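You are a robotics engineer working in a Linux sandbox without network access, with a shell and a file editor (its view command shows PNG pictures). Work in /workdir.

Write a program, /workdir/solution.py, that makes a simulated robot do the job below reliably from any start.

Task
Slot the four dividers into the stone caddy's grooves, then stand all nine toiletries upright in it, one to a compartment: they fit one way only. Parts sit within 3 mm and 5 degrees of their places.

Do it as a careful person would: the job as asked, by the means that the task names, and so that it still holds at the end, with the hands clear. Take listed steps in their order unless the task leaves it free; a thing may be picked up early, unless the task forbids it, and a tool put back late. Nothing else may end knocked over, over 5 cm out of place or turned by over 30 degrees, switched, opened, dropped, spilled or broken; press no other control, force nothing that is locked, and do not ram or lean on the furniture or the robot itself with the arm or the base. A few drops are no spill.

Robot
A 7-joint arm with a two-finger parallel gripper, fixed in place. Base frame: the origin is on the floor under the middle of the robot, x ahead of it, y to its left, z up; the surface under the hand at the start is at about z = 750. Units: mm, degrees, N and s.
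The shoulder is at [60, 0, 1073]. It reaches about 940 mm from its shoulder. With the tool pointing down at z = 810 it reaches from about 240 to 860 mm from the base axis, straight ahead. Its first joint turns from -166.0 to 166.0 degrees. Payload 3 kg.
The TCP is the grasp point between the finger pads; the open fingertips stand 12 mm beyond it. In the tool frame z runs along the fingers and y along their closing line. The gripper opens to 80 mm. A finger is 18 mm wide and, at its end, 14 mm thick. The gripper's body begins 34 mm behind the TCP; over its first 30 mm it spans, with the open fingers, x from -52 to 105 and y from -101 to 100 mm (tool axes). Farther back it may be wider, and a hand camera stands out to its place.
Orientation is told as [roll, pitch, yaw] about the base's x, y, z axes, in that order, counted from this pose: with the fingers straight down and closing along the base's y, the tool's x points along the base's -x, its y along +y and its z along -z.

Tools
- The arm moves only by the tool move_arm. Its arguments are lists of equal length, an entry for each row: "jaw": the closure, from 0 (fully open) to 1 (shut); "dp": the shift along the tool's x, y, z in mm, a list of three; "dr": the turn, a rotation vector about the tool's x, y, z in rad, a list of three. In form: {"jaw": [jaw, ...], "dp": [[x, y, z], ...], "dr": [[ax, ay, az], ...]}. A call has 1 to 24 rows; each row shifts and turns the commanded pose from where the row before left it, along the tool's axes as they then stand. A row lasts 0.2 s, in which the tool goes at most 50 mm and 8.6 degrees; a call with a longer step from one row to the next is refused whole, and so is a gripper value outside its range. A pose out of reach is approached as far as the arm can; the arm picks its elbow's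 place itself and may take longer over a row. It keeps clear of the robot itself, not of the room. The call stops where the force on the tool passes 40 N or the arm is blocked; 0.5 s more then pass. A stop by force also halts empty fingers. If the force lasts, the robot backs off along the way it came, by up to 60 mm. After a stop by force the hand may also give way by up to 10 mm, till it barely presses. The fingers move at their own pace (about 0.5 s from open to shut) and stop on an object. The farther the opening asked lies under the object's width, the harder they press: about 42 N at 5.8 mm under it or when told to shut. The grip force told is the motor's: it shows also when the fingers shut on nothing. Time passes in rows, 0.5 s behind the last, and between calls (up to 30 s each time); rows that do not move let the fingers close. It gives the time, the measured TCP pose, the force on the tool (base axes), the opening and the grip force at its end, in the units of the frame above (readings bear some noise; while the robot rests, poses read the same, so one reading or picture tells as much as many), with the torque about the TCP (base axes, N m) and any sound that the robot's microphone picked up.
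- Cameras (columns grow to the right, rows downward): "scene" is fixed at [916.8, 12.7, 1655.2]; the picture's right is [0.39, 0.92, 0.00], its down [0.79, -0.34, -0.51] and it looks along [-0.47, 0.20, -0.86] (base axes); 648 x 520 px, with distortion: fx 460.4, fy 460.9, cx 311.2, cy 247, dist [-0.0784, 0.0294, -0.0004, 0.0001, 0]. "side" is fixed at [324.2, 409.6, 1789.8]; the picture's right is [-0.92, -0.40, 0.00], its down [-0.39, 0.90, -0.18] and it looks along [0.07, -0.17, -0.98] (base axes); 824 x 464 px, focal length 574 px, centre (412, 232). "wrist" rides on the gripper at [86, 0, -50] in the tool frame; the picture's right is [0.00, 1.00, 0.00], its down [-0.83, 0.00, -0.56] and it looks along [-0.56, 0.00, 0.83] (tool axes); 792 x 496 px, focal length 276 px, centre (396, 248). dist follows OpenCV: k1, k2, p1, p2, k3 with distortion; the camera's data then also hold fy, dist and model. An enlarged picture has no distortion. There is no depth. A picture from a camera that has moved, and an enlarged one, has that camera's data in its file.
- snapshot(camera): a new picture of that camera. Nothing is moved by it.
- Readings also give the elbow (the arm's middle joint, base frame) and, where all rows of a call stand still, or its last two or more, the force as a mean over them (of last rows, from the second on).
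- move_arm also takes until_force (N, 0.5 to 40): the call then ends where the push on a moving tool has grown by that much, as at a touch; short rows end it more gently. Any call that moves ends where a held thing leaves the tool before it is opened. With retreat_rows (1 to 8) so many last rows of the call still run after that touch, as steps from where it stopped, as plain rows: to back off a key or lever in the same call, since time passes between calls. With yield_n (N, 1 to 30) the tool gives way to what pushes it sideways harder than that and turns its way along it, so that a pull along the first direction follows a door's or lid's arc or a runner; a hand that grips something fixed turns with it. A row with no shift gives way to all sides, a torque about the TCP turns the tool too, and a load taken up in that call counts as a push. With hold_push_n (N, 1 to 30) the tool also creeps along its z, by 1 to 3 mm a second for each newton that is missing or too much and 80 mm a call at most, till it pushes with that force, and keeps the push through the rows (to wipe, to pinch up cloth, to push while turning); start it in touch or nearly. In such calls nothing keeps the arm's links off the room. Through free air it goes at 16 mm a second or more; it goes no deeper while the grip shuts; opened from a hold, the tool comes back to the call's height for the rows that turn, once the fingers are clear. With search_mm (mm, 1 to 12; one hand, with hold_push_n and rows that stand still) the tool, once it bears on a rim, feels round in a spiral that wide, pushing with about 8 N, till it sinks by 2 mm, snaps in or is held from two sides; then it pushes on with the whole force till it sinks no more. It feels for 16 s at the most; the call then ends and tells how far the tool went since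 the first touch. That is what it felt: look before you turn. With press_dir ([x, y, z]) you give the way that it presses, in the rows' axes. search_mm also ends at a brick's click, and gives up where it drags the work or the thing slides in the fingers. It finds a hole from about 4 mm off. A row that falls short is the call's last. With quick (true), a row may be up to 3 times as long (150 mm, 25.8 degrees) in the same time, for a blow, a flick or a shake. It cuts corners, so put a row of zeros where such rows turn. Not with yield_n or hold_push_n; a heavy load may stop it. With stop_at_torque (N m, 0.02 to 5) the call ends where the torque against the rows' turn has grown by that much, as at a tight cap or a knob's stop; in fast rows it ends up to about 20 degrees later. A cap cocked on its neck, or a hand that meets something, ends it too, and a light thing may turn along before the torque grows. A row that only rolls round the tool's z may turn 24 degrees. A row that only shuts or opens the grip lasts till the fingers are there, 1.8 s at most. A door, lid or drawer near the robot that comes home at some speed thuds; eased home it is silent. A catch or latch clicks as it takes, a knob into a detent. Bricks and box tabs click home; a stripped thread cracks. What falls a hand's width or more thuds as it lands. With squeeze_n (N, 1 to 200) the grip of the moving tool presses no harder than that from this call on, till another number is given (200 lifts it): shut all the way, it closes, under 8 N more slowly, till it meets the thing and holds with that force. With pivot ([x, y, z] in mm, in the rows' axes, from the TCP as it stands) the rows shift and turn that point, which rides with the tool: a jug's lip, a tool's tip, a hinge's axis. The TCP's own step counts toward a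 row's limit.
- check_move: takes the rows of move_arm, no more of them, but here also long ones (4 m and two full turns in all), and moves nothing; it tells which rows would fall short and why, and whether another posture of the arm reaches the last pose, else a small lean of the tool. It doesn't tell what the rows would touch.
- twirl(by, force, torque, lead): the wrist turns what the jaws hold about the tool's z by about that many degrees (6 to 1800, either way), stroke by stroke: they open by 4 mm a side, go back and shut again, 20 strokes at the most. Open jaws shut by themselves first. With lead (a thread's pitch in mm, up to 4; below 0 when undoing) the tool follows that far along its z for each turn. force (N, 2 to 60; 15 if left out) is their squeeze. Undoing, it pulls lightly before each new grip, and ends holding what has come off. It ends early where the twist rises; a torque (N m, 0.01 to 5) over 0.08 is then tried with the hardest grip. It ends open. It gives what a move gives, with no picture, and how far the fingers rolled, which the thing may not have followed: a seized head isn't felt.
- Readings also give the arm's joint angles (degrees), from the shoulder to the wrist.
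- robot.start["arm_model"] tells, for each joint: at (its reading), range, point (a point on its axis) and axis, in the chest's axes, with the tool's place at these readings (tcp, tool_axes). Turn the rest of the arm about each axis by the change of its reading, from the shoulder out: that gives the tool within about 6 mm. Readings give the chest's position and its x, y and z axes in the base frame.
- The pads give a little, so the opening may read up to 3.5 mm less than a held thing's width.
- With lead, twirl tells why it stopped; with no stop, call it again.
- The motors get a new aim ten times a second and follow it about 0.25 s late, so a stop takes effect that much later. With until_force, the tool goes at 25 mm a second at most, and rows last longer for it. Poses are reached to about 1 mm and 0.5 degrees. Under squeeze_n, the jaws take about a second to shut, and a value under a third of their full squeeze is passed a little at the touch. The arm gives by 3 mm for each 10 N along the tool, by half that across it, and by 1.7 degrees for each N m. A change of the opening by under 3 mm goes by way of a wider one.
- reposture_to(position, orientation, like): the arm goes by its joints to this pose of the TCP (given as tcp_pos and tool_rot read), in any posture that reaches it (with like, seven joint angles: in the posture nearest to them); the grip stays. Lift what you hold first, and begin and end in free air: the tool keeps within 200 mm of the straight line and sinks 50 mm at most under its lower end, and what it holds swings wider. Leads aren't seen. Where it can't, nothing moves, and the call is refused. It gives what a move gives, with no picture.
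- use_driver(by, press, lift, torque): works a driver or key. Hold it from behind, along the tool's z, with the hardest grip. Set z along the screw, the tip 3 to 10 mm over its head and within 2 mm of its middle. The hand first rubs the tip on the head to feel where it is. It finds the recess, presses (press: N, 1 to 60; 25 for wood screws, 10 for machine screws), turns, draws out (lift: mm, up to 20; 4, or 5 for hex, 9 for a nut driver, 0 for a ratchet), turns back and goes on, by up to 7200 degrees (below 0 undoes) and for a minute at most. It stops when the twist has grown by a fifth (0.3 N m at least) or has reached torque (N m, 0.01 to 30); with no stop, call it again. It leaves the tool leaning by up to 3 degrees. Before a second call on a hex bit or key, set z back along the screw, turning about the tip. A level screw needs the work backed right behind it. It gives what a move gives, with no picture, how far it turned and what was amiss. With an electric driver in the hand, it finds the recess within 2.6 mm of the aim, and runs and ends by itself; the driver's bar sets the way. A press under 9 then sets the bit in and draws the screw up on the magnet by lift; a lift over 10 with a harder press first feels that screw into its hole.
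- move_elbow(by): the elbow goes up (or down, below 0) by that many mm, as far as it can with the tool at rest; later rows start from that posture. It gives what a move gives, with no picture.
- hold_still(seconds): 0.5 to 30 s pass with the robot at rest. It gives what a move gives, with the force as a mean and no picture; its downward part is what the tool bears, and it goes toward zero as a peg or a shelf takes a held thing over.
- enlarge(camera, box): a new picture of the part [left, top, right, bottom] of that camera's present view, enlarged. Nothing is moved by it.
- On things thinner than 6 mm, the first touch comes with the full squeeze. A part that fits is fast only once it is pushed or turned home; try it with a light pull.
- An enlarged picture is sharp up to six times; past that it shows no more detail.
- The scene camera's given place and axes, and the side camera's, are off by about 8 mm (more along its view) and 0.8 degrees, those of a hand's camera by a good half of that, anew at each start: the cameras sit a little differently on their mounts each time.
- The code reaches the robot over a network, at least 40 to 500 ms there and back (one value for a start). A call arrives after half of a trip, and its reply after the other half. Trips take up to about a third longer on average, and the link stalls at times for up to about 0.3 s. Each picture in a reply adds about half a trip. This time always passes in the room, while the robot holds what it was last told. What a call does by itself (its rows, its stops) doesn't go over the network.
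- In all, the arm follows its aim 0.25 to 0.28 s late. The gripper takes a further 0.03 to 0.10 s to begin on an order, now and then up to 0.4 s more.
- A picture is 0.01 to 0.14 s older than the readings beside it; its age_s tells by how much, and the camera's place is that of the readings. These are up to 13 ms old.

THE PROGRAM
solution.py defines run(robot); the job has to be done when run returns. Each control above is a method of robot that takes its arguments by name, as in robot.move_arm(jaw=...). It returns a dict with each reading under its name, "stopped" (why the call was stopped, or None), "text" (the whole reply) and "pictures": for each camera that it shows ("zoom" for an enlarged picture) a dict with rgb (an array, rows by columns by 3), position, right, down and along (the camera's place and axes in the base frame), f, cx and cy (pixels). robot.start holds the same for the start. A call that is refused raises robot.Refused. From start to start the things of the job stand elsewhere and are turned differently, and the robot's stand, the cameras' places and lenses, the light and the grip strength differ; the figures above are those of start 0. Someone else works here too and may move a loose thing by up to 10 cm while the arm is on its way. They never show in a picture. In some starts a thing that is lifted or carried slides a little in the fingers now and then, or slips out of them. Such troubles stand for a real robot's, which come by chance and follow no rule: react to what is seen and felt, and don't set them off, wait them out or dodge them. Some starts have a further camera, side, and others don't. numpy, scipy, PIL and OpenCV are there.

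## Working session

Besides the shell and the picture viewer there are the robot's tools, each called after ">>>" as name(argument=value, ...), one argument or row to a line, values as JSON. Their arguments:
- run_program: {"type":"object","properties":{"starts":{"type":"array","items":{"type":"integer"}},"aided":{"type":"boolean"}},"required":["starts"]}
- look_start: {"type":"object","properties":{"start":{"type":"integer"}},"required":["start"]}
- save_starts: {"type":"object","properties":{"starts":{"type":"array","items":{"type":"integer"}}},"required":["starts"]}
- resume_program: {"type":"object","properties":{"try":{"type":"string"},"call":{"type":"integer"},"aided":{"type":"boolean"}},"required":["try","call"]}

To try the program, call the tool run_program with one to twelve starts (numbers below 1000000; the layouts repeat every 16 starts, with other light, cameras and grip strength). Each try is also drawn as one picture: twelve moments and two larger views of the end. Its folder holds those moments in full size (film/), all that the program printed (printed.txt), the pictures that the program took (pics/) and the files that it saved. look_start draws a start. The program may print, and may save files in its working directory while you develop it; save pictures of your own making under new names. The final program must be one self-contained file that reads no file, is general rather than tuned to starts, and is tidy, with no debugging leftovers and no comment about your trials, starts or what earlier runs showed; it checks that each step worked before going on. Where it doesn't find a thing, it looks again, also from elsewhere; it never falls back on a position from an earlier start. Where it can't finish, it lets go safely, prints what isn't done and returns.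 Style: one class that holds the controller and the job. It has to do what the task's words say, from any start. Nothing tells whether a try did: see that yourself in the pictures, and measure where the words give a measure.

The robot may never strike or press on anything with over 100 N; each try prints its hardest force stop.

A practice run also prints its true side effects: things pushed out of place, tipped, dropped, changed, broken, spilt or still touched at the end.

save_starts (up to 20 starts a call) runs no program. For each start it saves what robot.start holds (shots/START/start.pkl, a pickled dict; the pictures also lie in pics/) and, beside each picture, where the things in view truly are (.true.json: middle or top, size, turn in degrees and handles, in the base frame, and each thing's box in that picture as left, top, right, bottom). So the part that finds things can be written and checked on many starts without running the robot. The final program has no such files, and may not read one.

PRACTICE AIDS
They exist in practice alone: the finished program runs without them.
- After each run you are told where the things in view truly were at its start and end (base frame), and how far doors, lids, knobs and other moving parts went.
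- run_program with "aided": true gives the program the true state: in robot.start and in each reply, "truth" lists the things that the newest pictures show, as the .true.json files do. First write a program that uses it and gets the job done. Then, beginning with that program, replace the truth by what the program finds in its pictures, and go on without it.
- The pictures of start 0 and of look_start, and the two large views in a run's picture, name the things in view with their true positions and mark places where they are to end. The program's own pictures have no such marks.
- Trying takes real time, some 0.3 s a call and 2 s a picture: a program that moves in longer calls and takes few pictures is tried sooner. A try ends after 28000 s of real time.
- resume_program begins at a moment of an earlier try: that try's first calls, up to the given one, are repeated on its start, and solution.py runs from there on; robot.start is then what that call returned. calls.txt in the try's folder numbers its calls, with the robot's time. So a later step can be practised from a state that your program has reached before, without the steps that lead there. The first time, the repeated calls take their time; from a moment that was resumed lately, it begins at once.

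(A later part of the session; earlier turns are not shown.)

```bash
cd /workdir; cat src/a_geom.py src/b_vision.py
```

```text
"""Slot four dividers into the stone caddy, then stand nine toiletries in its compartments.

Everything is located by fitting its known shape to the wrist camera's pictures.  A pose is a
4 x 4 matrix in the base frame; lengths are in mm and angles in degrees.  The caddy's frame has x
along its long side, y away from the dividers' racks, and z = 0 on the work board.
"""
from types import SimpleNamespace as Record

import cv2
import numpy as np
from numpy.linalg import inv, norm
from scipy.spatial import KDTree
from scipy.spatial.transform import Rotation

# The work board and the caddy.
TABLE_Z = 750.0
BOARD_THICKNESS = 9.0
BOARD_MIDDLE, BOARD_HALF = np.array([0.0, -50.0]), np.array([290.0, 140.0])
OUTER_HALF, INNER_HALF = np.array([85.0, 77.0]), np.array([73.0, 65.0])
FLOOR, RIM = 10.0, 40.0
GROOVES = ((-25.0, 39.0), (-35.0, 9.0))
GROOVE_MOUTH, GROOVE_DEPTH = 7.7, 5.0
DIVIDER_THICKNESS, DIVIDER_HEIGHT, CHAMFER = 4.0, 30.0, 1.5
DIVIDER_LENGTHS = (155.0, 139.0)
NOTCH_WIDTH = 5.0

# Regions round the caddy, as lower and upper corner: where loose things are looked for, where
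# they may be set aside, and where the hand may go.
SEARCH_AREA = np.array([[-470.0, -230.0], [490.0, 250.0]])
SPARE_AREA = np.array([[-410.0, -190.0], [420.0, 240.0]])
HAND_AREA = np.array([[-492.0, -420.0], [540.0, 268.0]])
SAFE_HEIGHT = 146.0     # over the board: clears the tallest toiletry, wherever it stands

# name: footprint, is round, body's height, edge radius, colour, cap's (diameter, top, colour)
TOILETRIES = {
    "cold cream jar": ((51, 51), True, 50, 2.0, "white", None),
    "lip balm": ((25, 25), True, 44, 2.0, "blue", (25, 64, "gold")),
    "soap carton": ((29, 51), False, 70, 0.8, "orange", None),
    "cotton bud box": ((43, 51), False, 80, 1.0, "teal", None),
    "nail polish": ((29, 37), False, 42, 4.5, "purple", (15, 80, "white")),
    "scent bottle": ((43, 25), False, 62, 3.5, "yellow", (18, 90, "gold")),
    "rose water bottle": ((57, 25), False, 78, 4.5, "red", (20, 102, "white")),
    "talc tin": ((57, 37), False, 98, 5.0, "pink", (26, 114, "white")),
    "hair oil bottle": ((37, 37), True, 96, 4.0, "green", (20, 120, "yellow")),
}

# colour: hue, its tolerance, least and most saturation, with the caddy's stone taken as grey
COLOURS = {
    "white": (0, 900, -1.0, 0.24), "blue": (218, 28, 0.28, 2.0), "gold": (36, 24, 0.45, 2.0),
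    "orange": (24, 14, 0.60, 2.0), "teal": (180, 32, 0.25, 2.0), "purple": (287, 32, 0.28, 2.0),
    "yellow": (46, 13, 0.60, 2.0), "red": (358, 15, 0.55, 2.0), "pink": (342, 27, 0.20, 0.58),
    "green": (112, 38, 0.30, 2.0), "wood": (25, 18, 0.33, 2.0),
}

# The arm: shoulder to elbow, elbow to wrist, and from the wrist across and along the tool's axis.
UPPER_ARM, FOREARM, WRIST_OFFSET, TOOL_LENGTH = 326.6, 392.8, 88.0, 207.0
UPPER_ARM_BEND, FOREARM_BEND = 14.6, 12.1
EASY_SPAN, FULL_SPAN = 704.0, 718.5
ROLL_RANGE = (-200.0, 110.0)
FULL_OPENING, PICK_SLACK, RELEASE_SLACK = 80.0, 12.0, 7.0
FINGERTIPS = np.array([[-9.0, 0.0, 12.0], [9.0, 0.0, 12.0]])
# Grips: how far the tool leans about its closing line, and how far it stops short.
PITCHES = [(pitch, 0) for pitch in (0, -10, 10, -20, 20, -30, 30, -38, 38, -45, 45, -53, 53)]
PITCHES += [(-50, 5), (50, 5)]
# How far a thing may have slid along and swung about the tool's axes, between the pads.
IN_HAND = (1.5, 0.2, 1.5, 0.1, 1.5, 0.1)
UP = np.array([0.0, 0.0, 1.0])
DOWN = np.diag([-1.0, 1.0, -1.0, 1.0])


# ---------------------------------------------------------------- poses and solids

def shift(*offset):
    pose = np.eye(4)
    pose[:3, 3] = np.ravel(offset)
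    return pose


def spin(vector):
    """The turn by a rotation vector in degrees."""
    pose = np.eye(4)
    pose[:3, :3] = cv2.Rodrigues(np.radians(np.asarray(vector, float)))[0]
    return pose


def turn(axis, degrees):
    return spin(np.eye(3)["xyz".index(axis)] * degrees)


def turn_of(pose):
    """The rotation vector of a pose, in degrees."""
    return Rotation.from_matrix(pose[:3, :3]).as_rotvec(degrees=True)


def apply(pose, points):
    return np.asarray(points, float) @ pose[:3, :3].T + pose[:3, 3]


def unit(vectors):
    return vectors / (norm(vectors, axis=-1, keepdims=True) + 1e-12)


def raised(pose, height):
    return shift(0, 0, height) @ pose


def placed(pose, point, where):
    """The pose shifted so that its own `point` comes to lie at `where`."""
    return shift(where - apply(pose, point)) @ pose


def flipped(thing, pose, axis):
    """A thing's pose after half a turn about one of its own axes, through its middle."""
    return pose @ placed(turn(axis, 180), thing.middle, thing.middle)


def pointing_down(closing):
    """The tool's axes for a closing line, with the fingers as near to straight down as may be."""
    frame, under = np.eye(4), unit(closing * closing[2] - UP)
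    frame[:3, :3] = np.c_[np.cross(closing, under), closing, under]
    return frame


def angle_between(a, b):
    return np.degrees(np.arccos(np.clip(np.sum(a * b, axis=-1), -1, 1)))


def bearing(vector):
    return np.degrees(np.arctan2(vector[1], vector[0]))


def wrapped(degrees):
    return (degrees + 180) % 360 - 180


def twist_of(tool):
    """How far a tool that points more or less down is turned about the vertical."""
    upright = tool @ DOWN
    return bearing((upright[0, 0] + upright[1, 1], upright[1, 0] - upright[0, 1]))


def ramp(value, zero, one):
    return np.clip((value - zero) / (one - zero), 0, 1)


def lattice(*axes):
    """Every combination of the given coordinates, the first one running slowest."""
    return np.stack(np.meshgrid(*axes, indexing="ij"), -1).reshape(-1, len(axes)).astype(float)


def square(radius, step=3.0):
    """Level offsets that fill a square."""
    return lattice(*[np.arange(-radius, radius + 1, step)] * 2, [0])


def solid(x, y, z, round=False, edge=0.0, colour=None):
    """A box, or a cylinder along z, given by its extents; `core` is it without the edge radius."""
    low, high = np.array([sorted(x), sorted(y), sorted(z)], float).T
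    mid, half = (low + high) / 2, (high - low) / 2
    if round:
        angles = np.radians(np.arange(0, 360, 7.5))
        corners = np.array([(np.cos(a), np.sin(a), end) for a in angles for end in (-1, 1)])
    else:
        corners = lattice((-1, 1), (-1, 1), (-1, 1))
    return Record(mid=mid, half=half, round=round, edge=edge, colour=colour,
                  core=mid + corners * (half - edge))


def skin(part):
    """Points at most 7 mm apart all over a solid."""
    points = lattice(*[np.linspace(-1, 1, int(half / 3.5) + 2) for half in part.half])
    points = points[np.abs(points).max(1) == 1]
    if part.round:
        points[:, :2] = unit(points[:, :2]) * np.abs(points[:, :2]).max(1, keepdims=True)
    return part.mid + points * part.half


def gaps(parts, points):
    """How far each point is at least from the solids; below zero inside them."""
    least = np.full(len(points), np.inf)
    for part in parts:
        offset = np.abs(points - part.mid)
        if part.round:
            offset[:, :2] = np.hypot(offset[:, :1], offset[:, 1:2])
        least = np.minimum(least, (offset - part.half).max(1))
    return least


def first_hits(eye, points, screens, margin):
    """At what share of their length the rays from the eye to the points meet one of the screens,
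    a list of (pose, solid)."""
    if not screens or not len(points):
        return np.full(len(points), np.inf)
    frames = np.array([shift(-part.mid) @ inv(pose) for pose, part in screens])
    half = np.array([part.half for _, part in screens])[:, None] + margin
    rounds = np.array([part.round for _, part in screens])
    start = (frames[:, :3, :3] @ eye + frames[:, :3, 3])[:, None]
    ray = (points - eye) @ frames[:, :3, :3].transpose(0, 2, 1) + 1e-9
    enter, leave = (-np.sign(ray) * half - start) / ray, (np.sign(ray) * half - start) / ray
    if rounds.any():
        foot, along = start[rounds, :, :2], ray[rounds, :, :2]
        a, b = (along ** 2).sum(2), (foot * along).sum(2)
        root = np.sqrt(np.maximum(b * b - a * ((foot ** 2).sum(2) - half[rounds, :, 0] ** 2), 0))
        enter[rounds, :, :2] = ((-b - root) / a)[..., None]
        leave[rounds, :, :2] = ((-b + root) / a)[..., None]
    enter, leave = enter.max(2), leave.min(2)
    return np.where((enter < leave) & (leave > 0), enter, np.inf).min(0)


def screened(eye, points, screens, margin):
    """Which points the screens hide from the eye."""
    return first_hits(eye, points, screens, margin) < 1 - 1.5 / norm(points - eye, axis=1)


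def fingers(opening):
    """The fingers' solids in the tool's frame."""
    steps = ((0, 14, -8, 12, 9), (6, 21, -21, -8, 10), (12, 27, -34, -18, 11))
    return [solid((-wide, wide), (side * (opening / 2 + inner), side * (opening / 2 + outer)),
                  (back, front))
            for side in (-1, 1) for inner, outer, back, front, wide in steps]


# The rest of the hand in the tool's frame: palm, its back, block, camera, stalk and wrist.
PALM = [solid((-25, 25), (-102, 102), (-60, -34)), solid((-32, 32), (-104, 104), (-125, -60)),
        solid((-52, -25), (-18, 18), (-98, -52)), solid((76, 116), (-15, 15), (-86, -46)),
        solid((25, 80), (-6, 6), (-110, -68)), solid((-50, 50), (-50, 50), (-260, -105))]
PALM_SKIN = np.vstack([points for part in PALM for points in (part.core, skin(part)[::5])])
FINGER_SKIN = np.vstack([skin(part) for part in fingers(1.0)])
WRIST_CAMERA = shift(86.1, 0, -49.6) @ turn("y", -34.2) @ turn("z", 90)
CADDY_WALLS = (
    [solid((s * INNER_HALF[0], s * OUTER_HALF[0]), (-OUTER_HALF[1], OUTER_HALF[1]), (0, RIM))
     for s in (-1, 1)]
    + [solid((-OUTER_HALF[0], OUTER_HALF[0]), (s * INNER_HALF[1], s * OUTER_HALF[1]), (0, RIM))
       for s in (-1, 1)])
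CADDY_SKIN = np.vstack([skin(wall) for wall in CADDY_WALLS])
RACK_SKIN = np.vstack([skin(solid((s * 43, s * 58), (-11, 11), (0, 12))) for s in (-1, 1)])
# The far corners of the work area, which belong to the crockery and the towel tray.
KEEP_OUT = [solid((383, 700), (90, 400), (-10, 95)), solid((-500, -262), (145, 400), (-10, 22))]


def hand_skin(opening):
    spread = np.sign(FINGER_SKIN) * (0, opening / 2, 0)
    return np.vstack([FINGER_SKIN + spread, PALM_SKIN])


def rim_edges(outer):
    """Points and directions along the caddy's rim: inside and round the grooves, or outside."""
    points, directions = [], []
    for axis in (0, 1):
        end, wall = (OUTER_HALF if outer else INNER_HALF)[[axis, 1 - axis]]
        corners = [(-end, wall)]
        for groove in () if outer else GROOVES[axis]:
            left, right = groove - GROOVE_MOUTH / 2, groove + GROOVE_MOUTH / 2
            corners += [(left, wall), (left, wall + GROOVE_DEPTH),
                        (right, wall + GROOVE_DEPTH), (right, wall)]
        for side in (-1, 1):
            line = (np.array(corners + [(end, wall)]) * (1, side))[:, [axis, 1 - axis]]
            for a, b in zip(line, line[1:]):
                length = norm(b - a)
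                for along in np.linspace(1.5, length - 1.5, max(2, int(length / 2.5))):
                    points.append([*(a + unit(b - a) * along), RIM])
                    directions.append([*unit(b - a), 0])
    return np.array(points), np.array(directions)


def compartments(axis):
    """The middle and the width of the caddy's three columns (axis 0) or rows (axis 1)."""
    first, second = GROOVES[axis]
    half = DIVIDER_THICKNESS / 2
    spans = ((-INNER_HALF[axis], first - half), (first + half, second - half),
             (second + half, INNER_HALF[axis]))
    return [((low + high) / 2, high - low) for low, high in spans]


def make_thing(name, parts, round, seats, notches=()):
    """A loose thing: its frame stands under its foot, `seats` are its places in the caddy.

    `pose` is None while it isn't known, and `lost_at` is where it last slipped from the fingers.
    `way_known` tells that its ends have been told apart.
    """
    height = parts[-1].mid[2] + parts[-1].half[2]
    return Record(name=name, parts=parts, round=round, seats=np.array(seats), notches=notches,
                  height=height, middle=height / 2 * UP,
                  skin=np.vstack([skin(part) for part in parts]),
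                  pose=None, lost_at=None, way_known=False, doubted=False)


def make_dividers():
    """The long dividers, which go in first with their notches up, and then the short ones."""
    dividers = []
    for axis, (name, length) in enumerate(zip(("long", "short"), DIVIDER_LENGTHS)):
        end, half = length / 2, DIVIDER_THICKNESS / 2
        body = solid((-end, end), (-half, half), (0, DIVIDER_HEIGHT), colour="wood")
        body.core = np.vstack([
            lattice((-end, end), (-half, half), (CHAMFER, DIVIDER_HEIGHT - CHAMFER)),
            lattice((CHAMFER - end, end - CHAMFER), (-half, half), (0, DIVIDER_HEIGHT))])
        seats = [shift(0, groove, FLOOR) if axis == 0 else shift(groove, 0, FLOOR) @ turn("z", 90)
                 for groove in GROOVES[1 - axis]]
        notch_level = DIVIDER_HEIGHT * (0.75, 0.25)[axis]
        notches = [np.array([groove, 0, notch_level]) for groove in GROOVES[axis]]
        dividers += [make_thing(name + " divider", [body], False, seats, notches) for _ in seats]
    return dividers


def make_toiletries():
    """The toiletries, shortest first, each with the tightest compartment that takes it."""
    toiletries = []
    for name, ((width, depth), round, height, edge, colour, cap) in TOILETRIES.items():
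        parts = [solid((-width / 2, width / 2), (-depth / 2, depth / 2), (0, height),
                       round, edge, colour)]
        if cap:
            across = (-cap[0] / 2, cap[0] / 2)
            parts.append(solid(across, across, (height, cap[1]), True, 1.2, cap[2]))
        x, y = (min((room, middle) for middle, room in compartments(axis) if room > size)[1]
                for axis, size in enumerate((width, depth)))
        seats = [shift(x, y, FLOOR) @ turn("z", yaw) for yaw in range(0, 360, 15 if round else 180)]
        toiletries.append(make_thing(name, parts, round, seats))
    return sorted(toiletries, key=lambda thing: thing.height)


# ---------------------------------------------------------------- pictures

def make_view(picture):
    """A picture with its camera; `told` is the camera's pose as the robot gives it."""
    told = shift(picture["position"])
    axes = np.array([picture["right"], picture["down"], picture["along"]], float).T
    told[:3, :3] = Rotation.from_matrix(axes).as_matrix()
    rgb = cv2.GaussianBlur(np.asarray(picture["rgb"], np.float32), (0, 0), 0.8)
    return Record(rgb=rgb, told=told, camera=told, f=float(picture["f"]),
                  centre=np.array([picture["cx"], picture["cy"]], float) - 0.5,
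                  size=np.array(rgb.shape[1::-1]), stone=np.ones(3), hand=[], maps={})


def project(view, points):
    seen = (points - view.camera[:3, 3]) @ view.camera[:3, :3]
    return seen[..., :2] / np.maximum(seen[..., 2:], 1e-3) * view.f + view.centre


def in_frame(view, pixels, border=2):
    return ((pixels > border) & (pixels < view.size - 1 - border)).all(-1)


def sample(image, pixels):
    """The image at an array of pixel positions."""
    grid = np.clip(pixels, -1e4, 1e4).astype(np.float32).reshape(-1, 2)
    count = len(grid)
    grid = np.resize(grid, (count // 512 + 1, 512, 2))
    values = cv2.remap(image, grid, None, cv2.INTER_LINEAR, borderMode=cv2.BORDER_REPLICATE)
    return values.reshape(-1, *image.shape[2:])[:count].reshape(pixels.shape[:-1] + image.shape[2:])


def pixels_per_mm(view, point):
    return view.f / max((point - view.camera[:3, 3]) @ view.camera[:3, 2], 30.0)


def balanced(view):
    """The picture in units of the stone's colour."""
    if "balanced" not in view.maps:
        view.maps["balanced"] = (view.rgb / view.stone).astype(np.float32)
    return view.maps["balanced"]


def likeness(view, colour):
    """For each pixel, from 0 to 1, how well it has that colour."""
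    if colour not in view.maps:
        hue, saturation, value = cv2.split(cv2.cvtColor(balanced(view), cv2.COLOR_RGB2HSV))
        aim, tolerance, least, most = COLOURS[colour]
        strength = (ramp(value, 0.3, 0.5) if colour == "white"
                    else ramp(saturation * value, 0.03, 0.07))
        view.maps[colour] = (
            ramp(np.abs((hue - aim + 180) % 360 - 180), tolerance, 0.6 * tolerance) * strength
            * ramp(saturation, least - 0.05, least + 0.05)
            * ramp(saturation, most + 0.05, most - 0.05)).astype(np.float32)
    return view.maps[colour]


def body_likeness(view, colour):
    """The likeness, with white counted the more, the brighter it is than the stone."""
    if colour != "white":
        return likeness(view, colour)
    return likeness(view, colour) * ramp(balanced(view).min(2), 0.8, 1.5).astype(np.float32)


def contrast(a, b):
    """From 0 to 1, how plainly two balanced colours differ."""
    return ramp(norm(a - b, axis=-1) / (norm(a + b, axis=-1) / 2 + 0.3), 0.03, 0.18)


def uncovered(view, screens):
    """1 where the picture isn't covered by the screens, a list of (pose, solid)."""
    free = np.ones(view.rgb.shape[:2], np.float32)
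    for pose, part in screens:
        corners = apply(pose, part.mid + (part.core - part.mid) * part.half / (part.half - part.edge))
        if ((corners - view.camera[:3, 3]) @ view.camera[:3, 2]).min() > 2:
            pixels = np.round(project(view, corners)).astype(np.int32)
            cv2.fillConvexPoly(free, cv2.convexHull(pixels), 0.0)
    free[[0, -1]] = free[:, [0, -1]] = 0
    return cv2.erode(free, np.ones((3, 3), np.uint8))


def unobstructed(view):
    """1 where the picture isn't covered by the fingers."""
    if "open" not in view.maps:
        view.maps["open"] = uncovered(view, view.hand)
    return view.maps["open"]


def depth_map(view, screens):
    """For each pixel, how far ahead of the camera the screens are."""
    rows, columns = (np.arange(1.5, size, 4) for size in view.size[::-1])
    rays = np.c_[(lattice(rows, columns)[:, ::-1] - view.centre) / view.f,
                 np.ones(len(rows) * len(columns))]
    depths = first_hits(view.camera[:3, 3], apply(view.camera, rays), screens, 0.5)
    depths = np.minimum(depths, 1e4).astype(np.float32).reshape(len(rows), -1)
    return cv2.resize(depths, tuple(view.size), interpolation=cv2.INTER_NEAREST)


def outline(view, part, pose, spacing):
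    """Points about `spacing` mm apart on a solid's silhouette, and their outward normals."""
    core, eye = apply(pose, part.core), view.camera[:3, 3]
    if ((core - eye) @ view.camera[:3, 2]).min() < 5:
        return np.empty((0, 3)), np.empty((0, 3))
    starts = core[cv2.convexHull(project(view, core).astype(np.float32), returnPoints=False)[:, 0]]
    sides = np.roll(starts, -1, 0) - starts
    normals = np.cross(sides, starts - eye)
    lengths = norm(normals, axis=1) / norm(starts + sides / 2 - eye, axis=1) + 1e-9
    ends = np.cumsum(lengths)
    along = np.arange(spacing / 2, ends[-1], spacing)
    side = np.searchsorted(ends, along)
    points = starts[side] + sides[side] * (1 - (ends[side] - along) / lengths[side])[:, None]
    normals = unit(normals[side])
    normals *= np.sign(np.sum(normals * (points - core.mean(0)), 1))[:, None]
    return points + part.edge * normals, normals


def visible_outlines(view, thing, pose, spacing, screens):
    """For each part of a thing: the part, and the points and normals of its outline in sight."""
    for part in thing.parts:
        points, normals = outline(view, part, pose, spacing)
        own = [(pose, other) for other in thing.parts if other is not part]
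        eye = view.camera[:3, 3]
        hidden = screened(eye, points, own, 0.0) | screened(eye, points, screens, 0.7)
        yield part, points[~hidden], normals[~hidden]


def outline_marks(view, part, points, normals):
    """For outline points: has the inside the part's colour, unlike the outside; are they seen."""
    step = min(2.2, part.half.min() * 0.9) * normals
    inner, outer = project(view, points - step), project(view, points + step)
    marks = sample(likeness(view, part.colour), inner)
    marks *= contrast(sample(balanced(view), inner), sample(balanced(view), outer))
    if part.colour != "white":
        marks *= 1 - 0.6 * sample(likeness(view, part.colour), outer)
    seen = sample(unobstructed(view), inner) * sample(unobstructed(view), outer)
    return marks * seen, seen


def match_edges(view, points, normals, reach, colour=None):
    """Find the picture's edge within `reach` pixels across each point of a model's edge."""
    pixels = project(view, points)
    across = unit((normals @ view.camera[:3, :3])[:, :2])
    along = across[:, ::-1] * (1, -1)
    steps = np.arange(-reach - 2, reach + 3)
    comb = (pixels[:, None, None] + steps[:, None, None] * across[:, None, None]
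            + np.array([-1.5, 0, 1.5])[:, None] * along[:, None, None])
    profile = sample(view.rgb, comb).mean(2)
    slope = norm(profile[:, 2:] - profile[:, :-2], axis=2)
    merit = np.minimum(slope, 10 + 0.3 * slope) * np.exp(-0.5 * (steps[1:-1] / reach) ** 2)
    if colour:
        inner = sample(likeness(view, colour), comb[:, 1:-1, 1] - 2.5 * across[:, None])
        outer = sample(likeness(view, colour), comb[:, 1:-1, 1] + 2.5 * across[:, None])
        merit *= (0.3 + inner) * (1.3 - outer * (0.5 if colour == "white" else 1.0))
    peak = (slope[:, 1:-1] >= slope[:, :-2]) & (slope[:, 1:-1] >= slope[:, 2:])
    row, best = np.arange(len(points)), (merit[:, 1:-1] * peak).argmax(1) + 1
    before, top, after = slope[row, best - 1], slope[row, best], slope[row, best + 1]
    offset = steps[best + 1] + 0.5 * (before - after) / np.minimum(before - 2 * top + after, -1e-6)
    found = peak[row, best - 1] & (top > 3) & in_frame(view, pixels)
    return Record(view=view, points=points[found], across=across[found],
                  pixels=(pixels + offset[:, None] * across)[found],
                  sought=int(in_frame(view, pixels).sum()))


def misses(match, points):
    """By how many pixels the points miss their matched edges, and the gradient of that."""
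    view = match.view
    seen = apply(inv(view.camera), points)
    lean = np.sum(match.across * seen[:, :2], 1) / seen[:, 2]
    gradient = np.c_[match.across, -lean] * (view.f / seen[:, 2:])
    miss = np.sum((project(view, points) - match.pixels) * match.across, 1)
    return miss, gradient @ view.camera[:3, :3].T


def by_merit(fit):
    return fit[0]


def robust_step(miss, slopes, scale, drift, prior):
    """A Gauss-Newton step that heeds no outliers and is drawn back toward zero drift."""
    weighted = slopes.T * (0.3 / (1 + (miss / scale) ** 2) ** 2)
    return -np.linalg.solve(weighted @ slopes + prior, weighted @ miss + prior @ drift)


def fit_pose(matcher, pose, pivot, axes, spread, reaches):
    """Fit a pose to edges.  `spread` tells how far it may shift along and turn about `axes`.

    `matcher(pose, reach)` gives the matched edges.  Returns the pose, the share of the edges in
    sight that support it, and the matches.
    """
    basis = np.kron(np.eye(2), axes)
    prior = basis @ np.diag(np.asarray(spread, float) ** -2) @ basis.T
    anchor, drift, fitted = apply(inv(pose), pivot), np.zeros(6), pose
    for reach in reaches:
        matches, start = matcher(fitted, reach), inv(fitted)
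        if not sum(len(match.points) for match in matches):
            return fitted, 0.0, matches
        for _ in range(3):
            centre, rows = apply(fitted, anchor), []
            for match in matches:
                points = apply(fitted @ start, match.points)
                miss, gradient = misses(match, points)
                scale = max(0.6, 0.45 * reach * pixels_per_mm(match.view, centre))
                rows.append(np.c_[miss, np.full(len(miss), scale), gradient,
                                  np.radians(np.cross(points - centre, gradient))])
            rows = np.vstack(rows)
            drift += robust_step(rows[:, 0], rows[:, 2:], rows[:, 1], drift, prior)
            fitted = shift(pivot + drift[:3]) @ spin(drift[3:]) @ shift(-pivot) @ pose
    support = np.sum(np.abs(rows[:, 0]) < 1.2) / max(sum(match.sought for match in matches), 1)
    return fitted, support, matches


def breed(score, spots, scatter):
    """Poses in any attitude near the spots, bred from random ones for a high `score`.

    `score(turns, places)` rates rotation matrices with their positions.  The best come first.
    """
    chance, lines, brood = np.random.default_rng(0), 48, 20
    turns = Rotation.random(6000, chance)
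    places = chance.choice(spots, len(turns)) + chance.normal(0, scatter, (len(turns), 3))
    marks = score(turns.as_matrix(), places)
    for size in np.geomspace(1, 0.06, 28):
        if len(marks) > lines * brood:
            best = np.argsort(-marks)[:lines]
        else:
            best = marks.reshape(lines, brood).argmax(1) + brood * np.arange(lines)
        parents = np.repeat(best, brood)
        change = chance.normal(0, size, (len(parents), 6)) * (chance.random((len(parents), 6)) < 0.5)
        change[::brood] = 0
        turns = turns[parents] * Rotation.from_rotvec(0.45 * change[:, :3])
        places = places[parents] + 11 * change[:, 3:]
        marks = score(turns.as_matrix(), places)
    best = marks.reshape(lines, brood).argmax(1) + brood * np.arange(lines)
    return [shift(places[index]) @ spin(turns[index].as_rotvec(degrees=True))
            for index in best[np.argsort(-marks[best])]]


def notch_marks(view, thing, pose):
    """From 0 to 1, how plainly a view shows a divider's notches where the pose has them."""
    face = np.sign(apply(inv(pose), view.camera[:3, 3])[1]) * DIVIDER_THICKNESS / 2
    marks = []
    for notch in thing.notches:
        points = notch + lattice((-6, -1, 0, 1, 6), [face], np.arange(-5, 6, 2))
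        left, *inside, right = sample(balanced(view), project(view, apply(pose, points))).reshape(5, -1, 3)
        marks.append(max(np.minimum(contrast(middle, left), contrast(middle, right)).mean()
                         for middle in inside))
    return np.mean(marks)


def print_on(view, thing, screens):
    """The area of print that a view shows on a toiletry's sides, and the print's mean height."""
    body, eye = thing.parts[0], view.camera[:3, 3]
    heights = np.arange(0.1, 0.9, 0.5 / thing.height) * thing.height
    if thing.round:
        angles = np.arange(0, 2 * np.pi, 0.5 / body.half[0])
        normals = np.c_[np.cos(angles), np.sin(angles), 0 * angles]
        girth = normals * body.half
    else:
        girth = lattice((-body.half[0], body.half[0]), np.arange(4 - body.half[1], body.half[1] - 4, 0.5), [0])
        normals = np.sign(girth) * (1, 0, 0)
    points = apply(thing.pose, girth + heights[:, None, None] * UP)
    pixels = project(view, points)
    facing = np.sum(unit(eye - points) * (normals @ thing.pose[:3, :3].T), -1) > 0.4
    hidden = screened(eye, points.reshape(-1, 3), screens, 4.0).reshape(facing.shape)
    seen = cv2.erode((facing & ~hidden & in_frame(view, pixels)).astype(np.uint8), np.ones((7, 7), np.uint8))
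    light = (40 * np.log(sample(view.rgb, pixels).sum(2) + 30)).clip(0, 255).astype(np.uint8)
    lighter = light.astype(float) - cv2.medianBlur(light, 21)
    ink = seen * ((-lighter if body.colour == "white" else lighter) > 7)
    return ink.sum() / 4, ink.sum(1) @ heights / max(ink.sum(), 1)


def board_guesses(views):
    """Likely poses of the caddy: a light block on a dark oblong with light table round it."""
    step, count = 8.0, 260
    cells = lattice((np.arange(count) - 60) * step, (np.arange(count) - 120) * step, [TABLE_Z + 15])
    local = lattice(np.arange(-55, 56) * step, np.arange(-55, 56) * step, [0])
    yaws = np.arange(0, 360, 4)
    scores = np.zeros((len(yaws), count, count), np.float32)
    for view in views:
        pixels = project(view, cells)
        seen = sample(unobstructed(view), pixels).reshape(count, count)
        light = sample(np.log(view.rgb.mean(2) + 5), pixels).reshape(count, count) * seen
        for index, yaw in enumerate(yaws):
            spots = apply(turn("z", -yaw), local)[:, :2]
            beyond = (np.abs(spots - BOARD_MIDDLE) - BOARD_HALF).max(1)
            on_caddy = (np.abs(spots) - OUTER_HALF).max(1)
            table = (beyond > 5) & (beyond < 60) & (spots[:, 1] > BOARD_MIDDLE[1] - BOARD_HALF[1])
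            means = []
            for region in (on_caddy < 0, table, (beyond < -5) & (on_caddy > 5)):
                kernel = (region / region.sum()).reshape(111, 111).astype(np.float32)
                share = cv2.filter2D(seen, -1, kernel)
                mean = cv2.filter2D(light, -1, kernel) / np.maximum(share, 0.01)
                means.append(np.where(share > 0.6, mean, np.nan))
            scores[index] += np.nan_to_num(np.minimum(means[0], means[1]) - means[2])
    guesses = []
    for _ in range(3):
        index, i, j = np.unravel_index(scores.argmax(), scores.shape)
        x, y, _ = cells[i * count + j]
        guesses.append(shift(x, y, TABLE_Z + BOARD_THICKNESS) @ turn("z", yaws[index]))
        scores[:, max(i - 10, 0):i + 11, max(j - 10, 0):j + 11] = -9
    return guesses
```

```bash
cd /workdir; sed -n 1,330p src/c_see.py
```

```text
class CaddyJob:
    """The robot's controller, its picture of the table, and the job."""

    def __init__(self, robot):
        self.robot = robot
        self.take_reply(robot.start)    # sets the tool's pose, the opening, force and torque
        self.aim, self.jaw = self.tool, 0.0     # as commanded
        self.trim = np.zeros(3)         # what the arm lacks of its aim, as learnt in short steps
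        self.shoulder = (np.array(robot.start["chest position"], float)
                         + robot.start["arm_model"]["point"][0])
        self.mount = np.eye(4)          # the wrist camera's true pose, from its told pose
        self.stone = np.ones(3)         # the colour of the caddy's rim in that camera
        self.caddy = None
        self.dividers, self.toiletries = make_dividers(), make_toiletries()
        self.things = self.dividers + self.toiletries
        self.racks = []                 # points on the racks that the dividers were found in
        self.held = None                # the thing in the fingers
        self.hold = None                # its pose in the tool's frame
        self.gripped = None             # how it looked there when it was taken

    # ------------------------------------------------------------ looking

    def picture(self, points=None):
        """A picture from the wrist, enlarged round the points if any are given."""
        if points is None:
            view = make_view(self.robot.snapshot(camera="wrist")["pictures"]["wrist"])
        else:
            wide = make_view(self.robot.start["pictures"]["wrist"])
            wide.camera = self.tool @ WRIST_CAMERA @ self.mount
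            pixels = project(wide, points)
            middle = np.clip((pixels.min(0) + pixels.max(0)) / 2, 50, wide.size - 50)
            half = wide.size * np.clip(((np.ptp(pixels, axis=0) + 40) / wide.size).max(), 0.2, 1) / 2
            corner = np.clip(middle - half, 0, wide.size - 2 * half)
            box = [int(value) for value in (*corner, *(corner + 2 * half))]
            view = make_view(self.robot.enlarge(camera="wrist", box=box)["pictures"]["zoom"])
        self.tool = view.told @ inv(WRIST_CAMERA)
        view.hand = [(self.tool, part) for part in fingers(self.width) + PALM[:1]]
        return self.calibrated(view)

    def calibrated(self, view):
        view.camera, view.stone, view.maps = view.told @ self.mount, self.stone, {}
        return view

    def look_from(self, eye, target, heading, points=None):
        """Picture the target from the eye's place, or as near to it as the arm gets."""
        yaw = bearing(target - self.shoulder) + heading
        ahead = apply(turn("z", -yaw), target - eye)
        tilt = np.clip(25 - np.degrees(np.arctan2(ahead[0], -ahead[2])), -25, 22)
        tool = placed(turn("z", yaw) @ turn("y", tilt) @ DOWN, WRIST_CAMERA[:3, 3], eye)
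        self.travel(self.within_reach(tool, EASY_SPAN - 10))
        return self.picture(points)

    def look_round(self, target, points):
        """Close pictures of the points round a target, from four sides."""
        facing = bearing(target - self.shoulder)
        return [self.look_from(target + apply(turn("z", facing + heading), (-back, 0, height)),
                               target, heading, points)
                for heading, back, height in ((-85, 140, 200), (0, -70, 250), (0, 140, 200),
                                              (85, 140, 200))]

    def overview(self, forward=-160.0, height=400.0, sweep=(0, -230, 230)):
        """Pictures that cover the board and the table round it."""
        self.set_opening(FULL_OPENING)
        views = []
        for x in sweep:
            eye = apply(self.caddy, (x, forward, height))
            target = apply(self.caddy, (x, forward + 70, 0))
            heading = bearing(self.caddy[:3, 1]) - bearing(target - self.shoulder)
            views.append(self.look_from(eye, target, wrapped(heading)))
        return views

    def fit_caddy(self, view, guess, radius):
        """The caddy as one view shows it within `radius` of a guess: pose, support, matches."""
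        rims = [rim_edges(outer) for outer in (False, True)]
        grey = cv2.GaussianBlur(np.log(view.rgb.mean(2) + 10), (0, 0),
                                0.7 * pixels_per_mm(view, guess[:3, 3]))
        slope = np.hypot(*np.gradient(grey))
        slope = np.minimum(slope, np.percentile(slope, 97))
        slope = cv2.GaussianBlur(slope, (0, 0), pixels_per_mm(view, guess[:3, 3]))
        corners = np.vstack([rim[0] for rim in rims])[::4]
        grid = np.arange(-radius, radius + 1, 2.0)
        offsets, nearer = lattice(grid, grid, [0]), unit((view.camera - guess)[:3, 3])

        def search(pose):
            fit = sample(slope, project(view, apply(pose, corners) + offsets[:, None])).mean(1)
            return fit.max(), shift(offsets[fit.argmax()]) @ pose

        def matcher(pose, reach):
            matches = []
            for points, directions in rims if reach > 1 else rims[:1]:
                points, eye = apply(pose, points), view.camera[:3, 3]
                normals = unit(np.cross(directions @ pose[:3, :3].T, points - eye))
                clear = ~screened(eye, points, view.hand, 3.0)
                pixels = max(2, round(reach * pixels_per_mm(view, pose[:3, 3])))
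                matches.append(match_edges(view, points[clear], normals[clear], pixels))
            return matches

        fits = []
        for distance in range(-24, 25, 8):
            pose = max((search(shift(distance * nearer) @ guess @ turn("z", yaw))
                        for yaw in np.linspace(-radius / 5, radius / 5, 7)), key=by_merit)[1]
            fits.append(fit_pose(matcher, pose, apply(pose, (0, 0, RIM)), np.eye(3),
                                 (9, 9, 9, 1, 1, 5), (4, 3, 2, 1, 0.6)))
        return max(fits, key=lambda fit: fit[1])

    def calibrate(self, sightings):
        """Solve for the caddy's pose and the camera's mount from (pose, matches) of many views."""
        guess, drift = self.caddy, np.zeros(10)
        prior = np.diag(np.array([6, 6, 8, 0.6, 0.6, 0.6, 50, 50, 50, 10.0]) ** -2)
        for scale in (50, 20, 5, 2, 1, 0.7, 0.7, 0.7):
            rows = []
            for pose, match in sightings:
                camera = self.calibrated(match.view).camera
                points = apply(self.caddy @ inv(pose), match.points)
                miss, gradient = misses(match, points)
                swing = np.radians(np.cross(points - camera[:3, 3], gradient))
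                twist = np.radians(np.cross(points - self.caddy[:3, 3], gradient))
                rows.append(np.c_[miss, -gradient @ camera[:3, :3], -swing @ camera[:3, :3],
                                  gradient, twist[:, 2]])
            rows = np.vstack(rows)
            drift += robust_step(rows[:, 0], rows[:, 1:], scale, drift, prior)
            self.mount = shift(drift[:3]) @ spin(drift[3:6])
            self.caddy = shift(drift[6:9]) @ guess @ turn("z", drift[9])
        return np.median(np.abs(rows[:, 0]))

    def find_caddy(self):
        """Locate the caddy, and calibrate the wrist camera on it.  Tells if that worked."""
        views = [make_view(picture) for picture in self.robot.start["pictures"].values()]
        for attempt in range(6):
            self.mount, self.caddy = np.eye(4), board_guesses(views)[attempt % 3]
            views.append(self.overview(sweep=(0,))[0])
            if self.study_caddy(views[-1]):
                return True
        return False

    def study_caddy(self, wide):
        pose, support, matches = max(
            (self.fit_caddy(wide, self.caddy @ turn("z", yaw), 40) for yaw in (0, 180)),
            key=lambda fit: fit[1])
        if support < 0.7:
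            return False
        self.caddy = (shift(*pose[:2, 3], TABLE_Z + BOARD_THICKNESS)
                      @ turn("z", bearing(pose[:3, 0])))
        sightings = [(pose, matches[0])]
        rim = apply(self.caddy, rim_edges(True)[0])
        target = apply(self.caddy, (0, 0, RIM))
        facing = bearing(target - self.shoulder)
        for heading, back, height in ((-80, 130, 190), (-75, 10, 250), (0, 150, 170),
                                      (0, 20, 240), (80, 130, 190), (85, 10, 250)):
            eye = target + apply(turn("z", facing + heading), (-back, 0, height))
            view = self.look_from(eye, target, heading, rim)
            pose, support, matches = self.fit_caddy(view, self.caddy, 20)
            if support > 0.78:
                sightings.append((pose, matches[0]))
        if len(sightings) < 5 or self.calibrate(sightings) > 0.6:
            return False
        band = apply(self.caddy, rim_edges(True)[0] * (0.96, 0.96, 1))
        self.stone = np.median(sample(wide.rgb, project(self.calibrated(wide), band)), 0)
        return True

    def ground(self, points):
        """The height of the table, the board or the caddy's floor under each point."""
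        local = apply(inv(self.caddy), points)[..., :2]
        on_board = (np.abs(local - BOARD_MIDDLE) < BOARD_HALF).all(-1)
        in_caddy = (np.abs(local) < OUTER_HALF).all(-1)
        return self.caddy[2, 3] + np.where(in_caddy, FLOOR, np.where(on_board, 0, -BOARD_THICKNESS))

    def screens(self, view, thing):
        """What may hide a thing in a view, as (pose, solid)."""
        return (view.hand + [(self.caddy, wall) for wall in CADDY_WALLS]
                + [(other.pose, part) for other in self.things
                   if other is not thing and other.pose is not None for part in other.parts])

    def fit_thing(self, thing, pose, views, spread, reaches, frame=None):
        """Fit a thing's outline: (merit from 0 to 1, pose).

        `spread` is in the base's axes, or about the given frame.
        """
        screens = [self.screens(view, thing) for view in views]

        def matcher(pose, reach):
            matches = []
            for view, around in zip(views, screens):
                scale = pixels_per_mm(view, pose[:3, 3])
                for part, points, normals in visible_outlines(view, thing, pose,
                                                              max(1.0, 3 / scale), around):
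                    if len(points):
                        matches.append(match_edges(view, points, normals,
                                                   max(2, round(reach * scale)), part.colour))
            return matches

        if frame is None:
            frame = shift(apply(pose, thing.parts[0].mid))
        pose, support, _ = fit_pose(matcher, pose, frame[:3, 3], frame[:3, :3], spread, reaches)
        return support * self.agreement(thing, [pose], views)[0].item(), pose

    def agreement(self, thing, poses, views, offsets=np.zeros((1, 3)), careful=True):
        """How well the views show the thing, from 0 to 1, for each pose (rows) and offset.

        Also returns the length of outline in sight.  If `careful`, other things may hide it.
        """
        total, count = np.zeros((2, len(poses), len(offsets)))
        for view in views:
            around = self.screens(view, thing) if careful else []
            for row, pose in enumerate(poses):
                for part, points, normals in visible_outlines(view, thing, pose, 5.0, around):
                    if len(points):
                        marks, seen = outline_marks(view, part, points + offsets[:, None], normals)
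                        weight = 1.0 if part is thing.parts[0] else 0.6
                        total[row] += weight * marks.sum(1)
                        count[row] += weight * seen.sum(1)
        return total / (count + 3), 5.0 * count

    def best_fit(self, thing, poses, views, offsets, spread, frame=None):
        """Try the poses with each of the offsets, and refine the best: (merit, pose)."""
        marks = self.agreement(thing, poses, views, offsets, careful=False)[0]
        return max((self.fit_thing(thing, shift(offsets[marks[row].argmax()]) @ poses[row], views,
                                   spread, (5, 4, 3, 2, 1), frame)
                    for row in np.argsort(-marks.max(1))[:3]), key=by_merit)

    def colour_map(self, thing, views, height, step):
        """Cells at a height over the ground, and how well they all show the thing's colour."""
        axes = [np.arange(*span, step) for span in SEARCH_AREA.T]
        cells = apply(self.caddy, lattice(*axes, [0]))
        cells[:, 2] = self.ground(cells) + height
        total, count = np.zeros((2, len(cells)), np.float32)
        for view in views:
            pixels = project(view, cells)
            others = [screen for screen in self.screens(view, thing) if screen[0] is not self.caddy]
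            seen = sample(uncovered(view, others), pixels)
            total += seen * sample(body_likeness(view, thing.parts[0].colour), pixels)
            count += seen
        return cells, ((total / np.maximum(count, 1.5)) ** 2).reshape(len(axes[0]), -1)

    def likely_poses(self, thing, views):
        """Sets of poses, standing and then lying, at blobs of a toiletry's colour and size."""
        body, step = thing.parts[0], 4.0
        rests = [(np.eye(4), 10 if thing.round else 180)]
        rests += [(turn("x", 90) @ turn("z", roll), 360 if len(thing.parts) > 1 else 180)
                  for roll in ((0,) if thing.round else (0, 90))]
        disc = cv2.getStructuringElement(cv2.MORPH_ELLIPSE, [int(3.2 * norm(body.half[:2]) / step) | 1] * 2)
        maps = []
        for rest, _ in rests:
            cells, blobs = self.colour_map(thing, views, np.abs(rest[2, :3]) @ body.half, step)
            blobs = cv2.morphologyEx(blobs, cv2.MORPH_TOPHAT, disc)
            maps.append((cells, cv2.GaussianBlur(blobs, (0, 0), 0.6 * body.half[:2].mean() / step).ravel()))
        for _ in range(4):
            for (rest, turns), (cells, merit) in zip(rests, maps):
                spot = cells[merit.argmax()]
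                if merit.max() > 0.04:
                    yield [placed(turn("z", yaw) @ rest, body.mid, spot) for yaw in range(0, turns, 10)]
                merit[norm(cells[:, :2] - spot[:2], axis=1) < 30] = 0

    def find_toiletry(self, thing, views):
        """The best fit of a toiletry that stands or lies on the ground: (merit, pose)."""
        best = (0.0, None)
        for count, poses in enumerate(self.likely_poses(thing, views)):
            best = max(best, self.best_fit(thing, poses, views, square(18), (8, 8, 4, 4, 4, 15)),
                       key=by_merit)
            if best[0] > (0.7 if count < 2 else 0.45):
                break
        return best

    def wooden_strips(self, thing, views):
        """Poses of upright dividers under strips of wood of about their length."""
        step = 2.0
        cells, wood = self.colour_map(thing, views, DIVIDER_HEIGHT - 1, step)
        local = lattice(np.arange(-56, 57) * step, np.arange(-56, 57) * step, [0])
        merit, way = np.zeros((2, *wood.shape), np.float32)
        for yaw in np.arange(0, 180, 2.0):
            along, across = np.abs(apply(turn("z", -yaw), local)[:, :2].T)
            inside = (along < 68) & (across < 2)
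            beside = (along < 68) & (np.abs(across - 12) < 2)
            beyond = (np.abs(along - 98) < 12) & (across < 2)
            kernel = inside / inside.sum() - beside / beside.sum() - beyond / beyond.sum()
            response = cv2.filter2D(wood, -1, kernel.reshape(113, 113).astype(np.float32))
            way[response > merit] = yaw
            merit = np.maximum(merit, response)
        merit, way = merit.ravel(), way.ravel() + bearing(self.caddy[:3, 0])
        for _ in range(7):
            best = merit.argmax()
            if merit[best] < 0.2:
                return
            strip = shift(cells[best]) @ turn("z", way[best])
            yield raised(strip, 1 - DIVIDER_HEIGHT)
            merit[(np.abs(apply(inv(strip), cells)[:, :2]) < (90, 14)).all(1)] = 0

    def missing_dividers(self):
        """One divider of each kind of which any is sought in the racks."""
        return list({thing.name: thing for thing in self.dividers
                     if thing.pose is None and thing.lost_at is None}.values())

    def find_dividers(self, views):
        """Look closely at each strip of wood, from either side, till no divider is missing."""
        for guess in self.wooden_strips(self.missing_dividers()[0], views):
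            middle = apply(guess, (0, 0, DIVIDER_HEIGHT / 2))
            corners = apply(guess, lattice((-105, 105), (-15, 15), (0, DIVIDER_HEIGHT)))
            side = guess[:3, 1] * np.sign(guess[:3, 1] @ (middle - self.shoulder))
            heading = bearing(side) - bearing(middle - self.shoulder)
            for eye in middle + 215 * UP + 105 * np.array([side, -side]):
                close = [self.look_from(eye, middle, heading, corners)]
                if self.identify_divider(guess, close, views):
                    break
            if not self.missing_dividers():
                return

    def identify_divider(self, guess, close, views):
        """Tell which of the missing dividers, if any, is near the guess, and which way round."""
        offsets = lattice(np.arange(-24, 25, 2.0), (-3, 0, 3), [0]) @ guess[:3, :3].T
        fits = []
        for thing in self.missing_dividers():
            pose = self.best_fit(thing, [guess], close, offsets, (4, 4, 1, 1, 1, 3))[1]
            merit, pose = self.fit_thing(thing, pose, close + views, (3, 3, 2, 2, 2, 2), (2, 1))
            if merit > 0.25:
                fits.append((thing, pose))
        thing = self.read_notches(fits, close)
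        if thing is not None and len(self.racks) < len(self.dividers) and not self.seated(thing):
            rack = placed(guess, (0, 0, 0), (*thing.pose[:2, 3], guess[2, 3]))
            self.racks.append(apply(rack, RACK_SKIN))
        return thing is not None

    def read_notches(self, fits, views):
        """Of (divider, pose) fits, adopt the one and the way round that the notches bear out."""
        readings = sorted(((max(notch_marks(view, thing, way) for view in views), thing, way)
                           for thing, pose in fits
                           for way in [pose] + [flipped(thing, pose, axis) for axis in "xyz"]),
                          key=by_merit, reverse=True)
        if not readings or readings[0][0] < readings[1][0] + 0.2:
            return None
```

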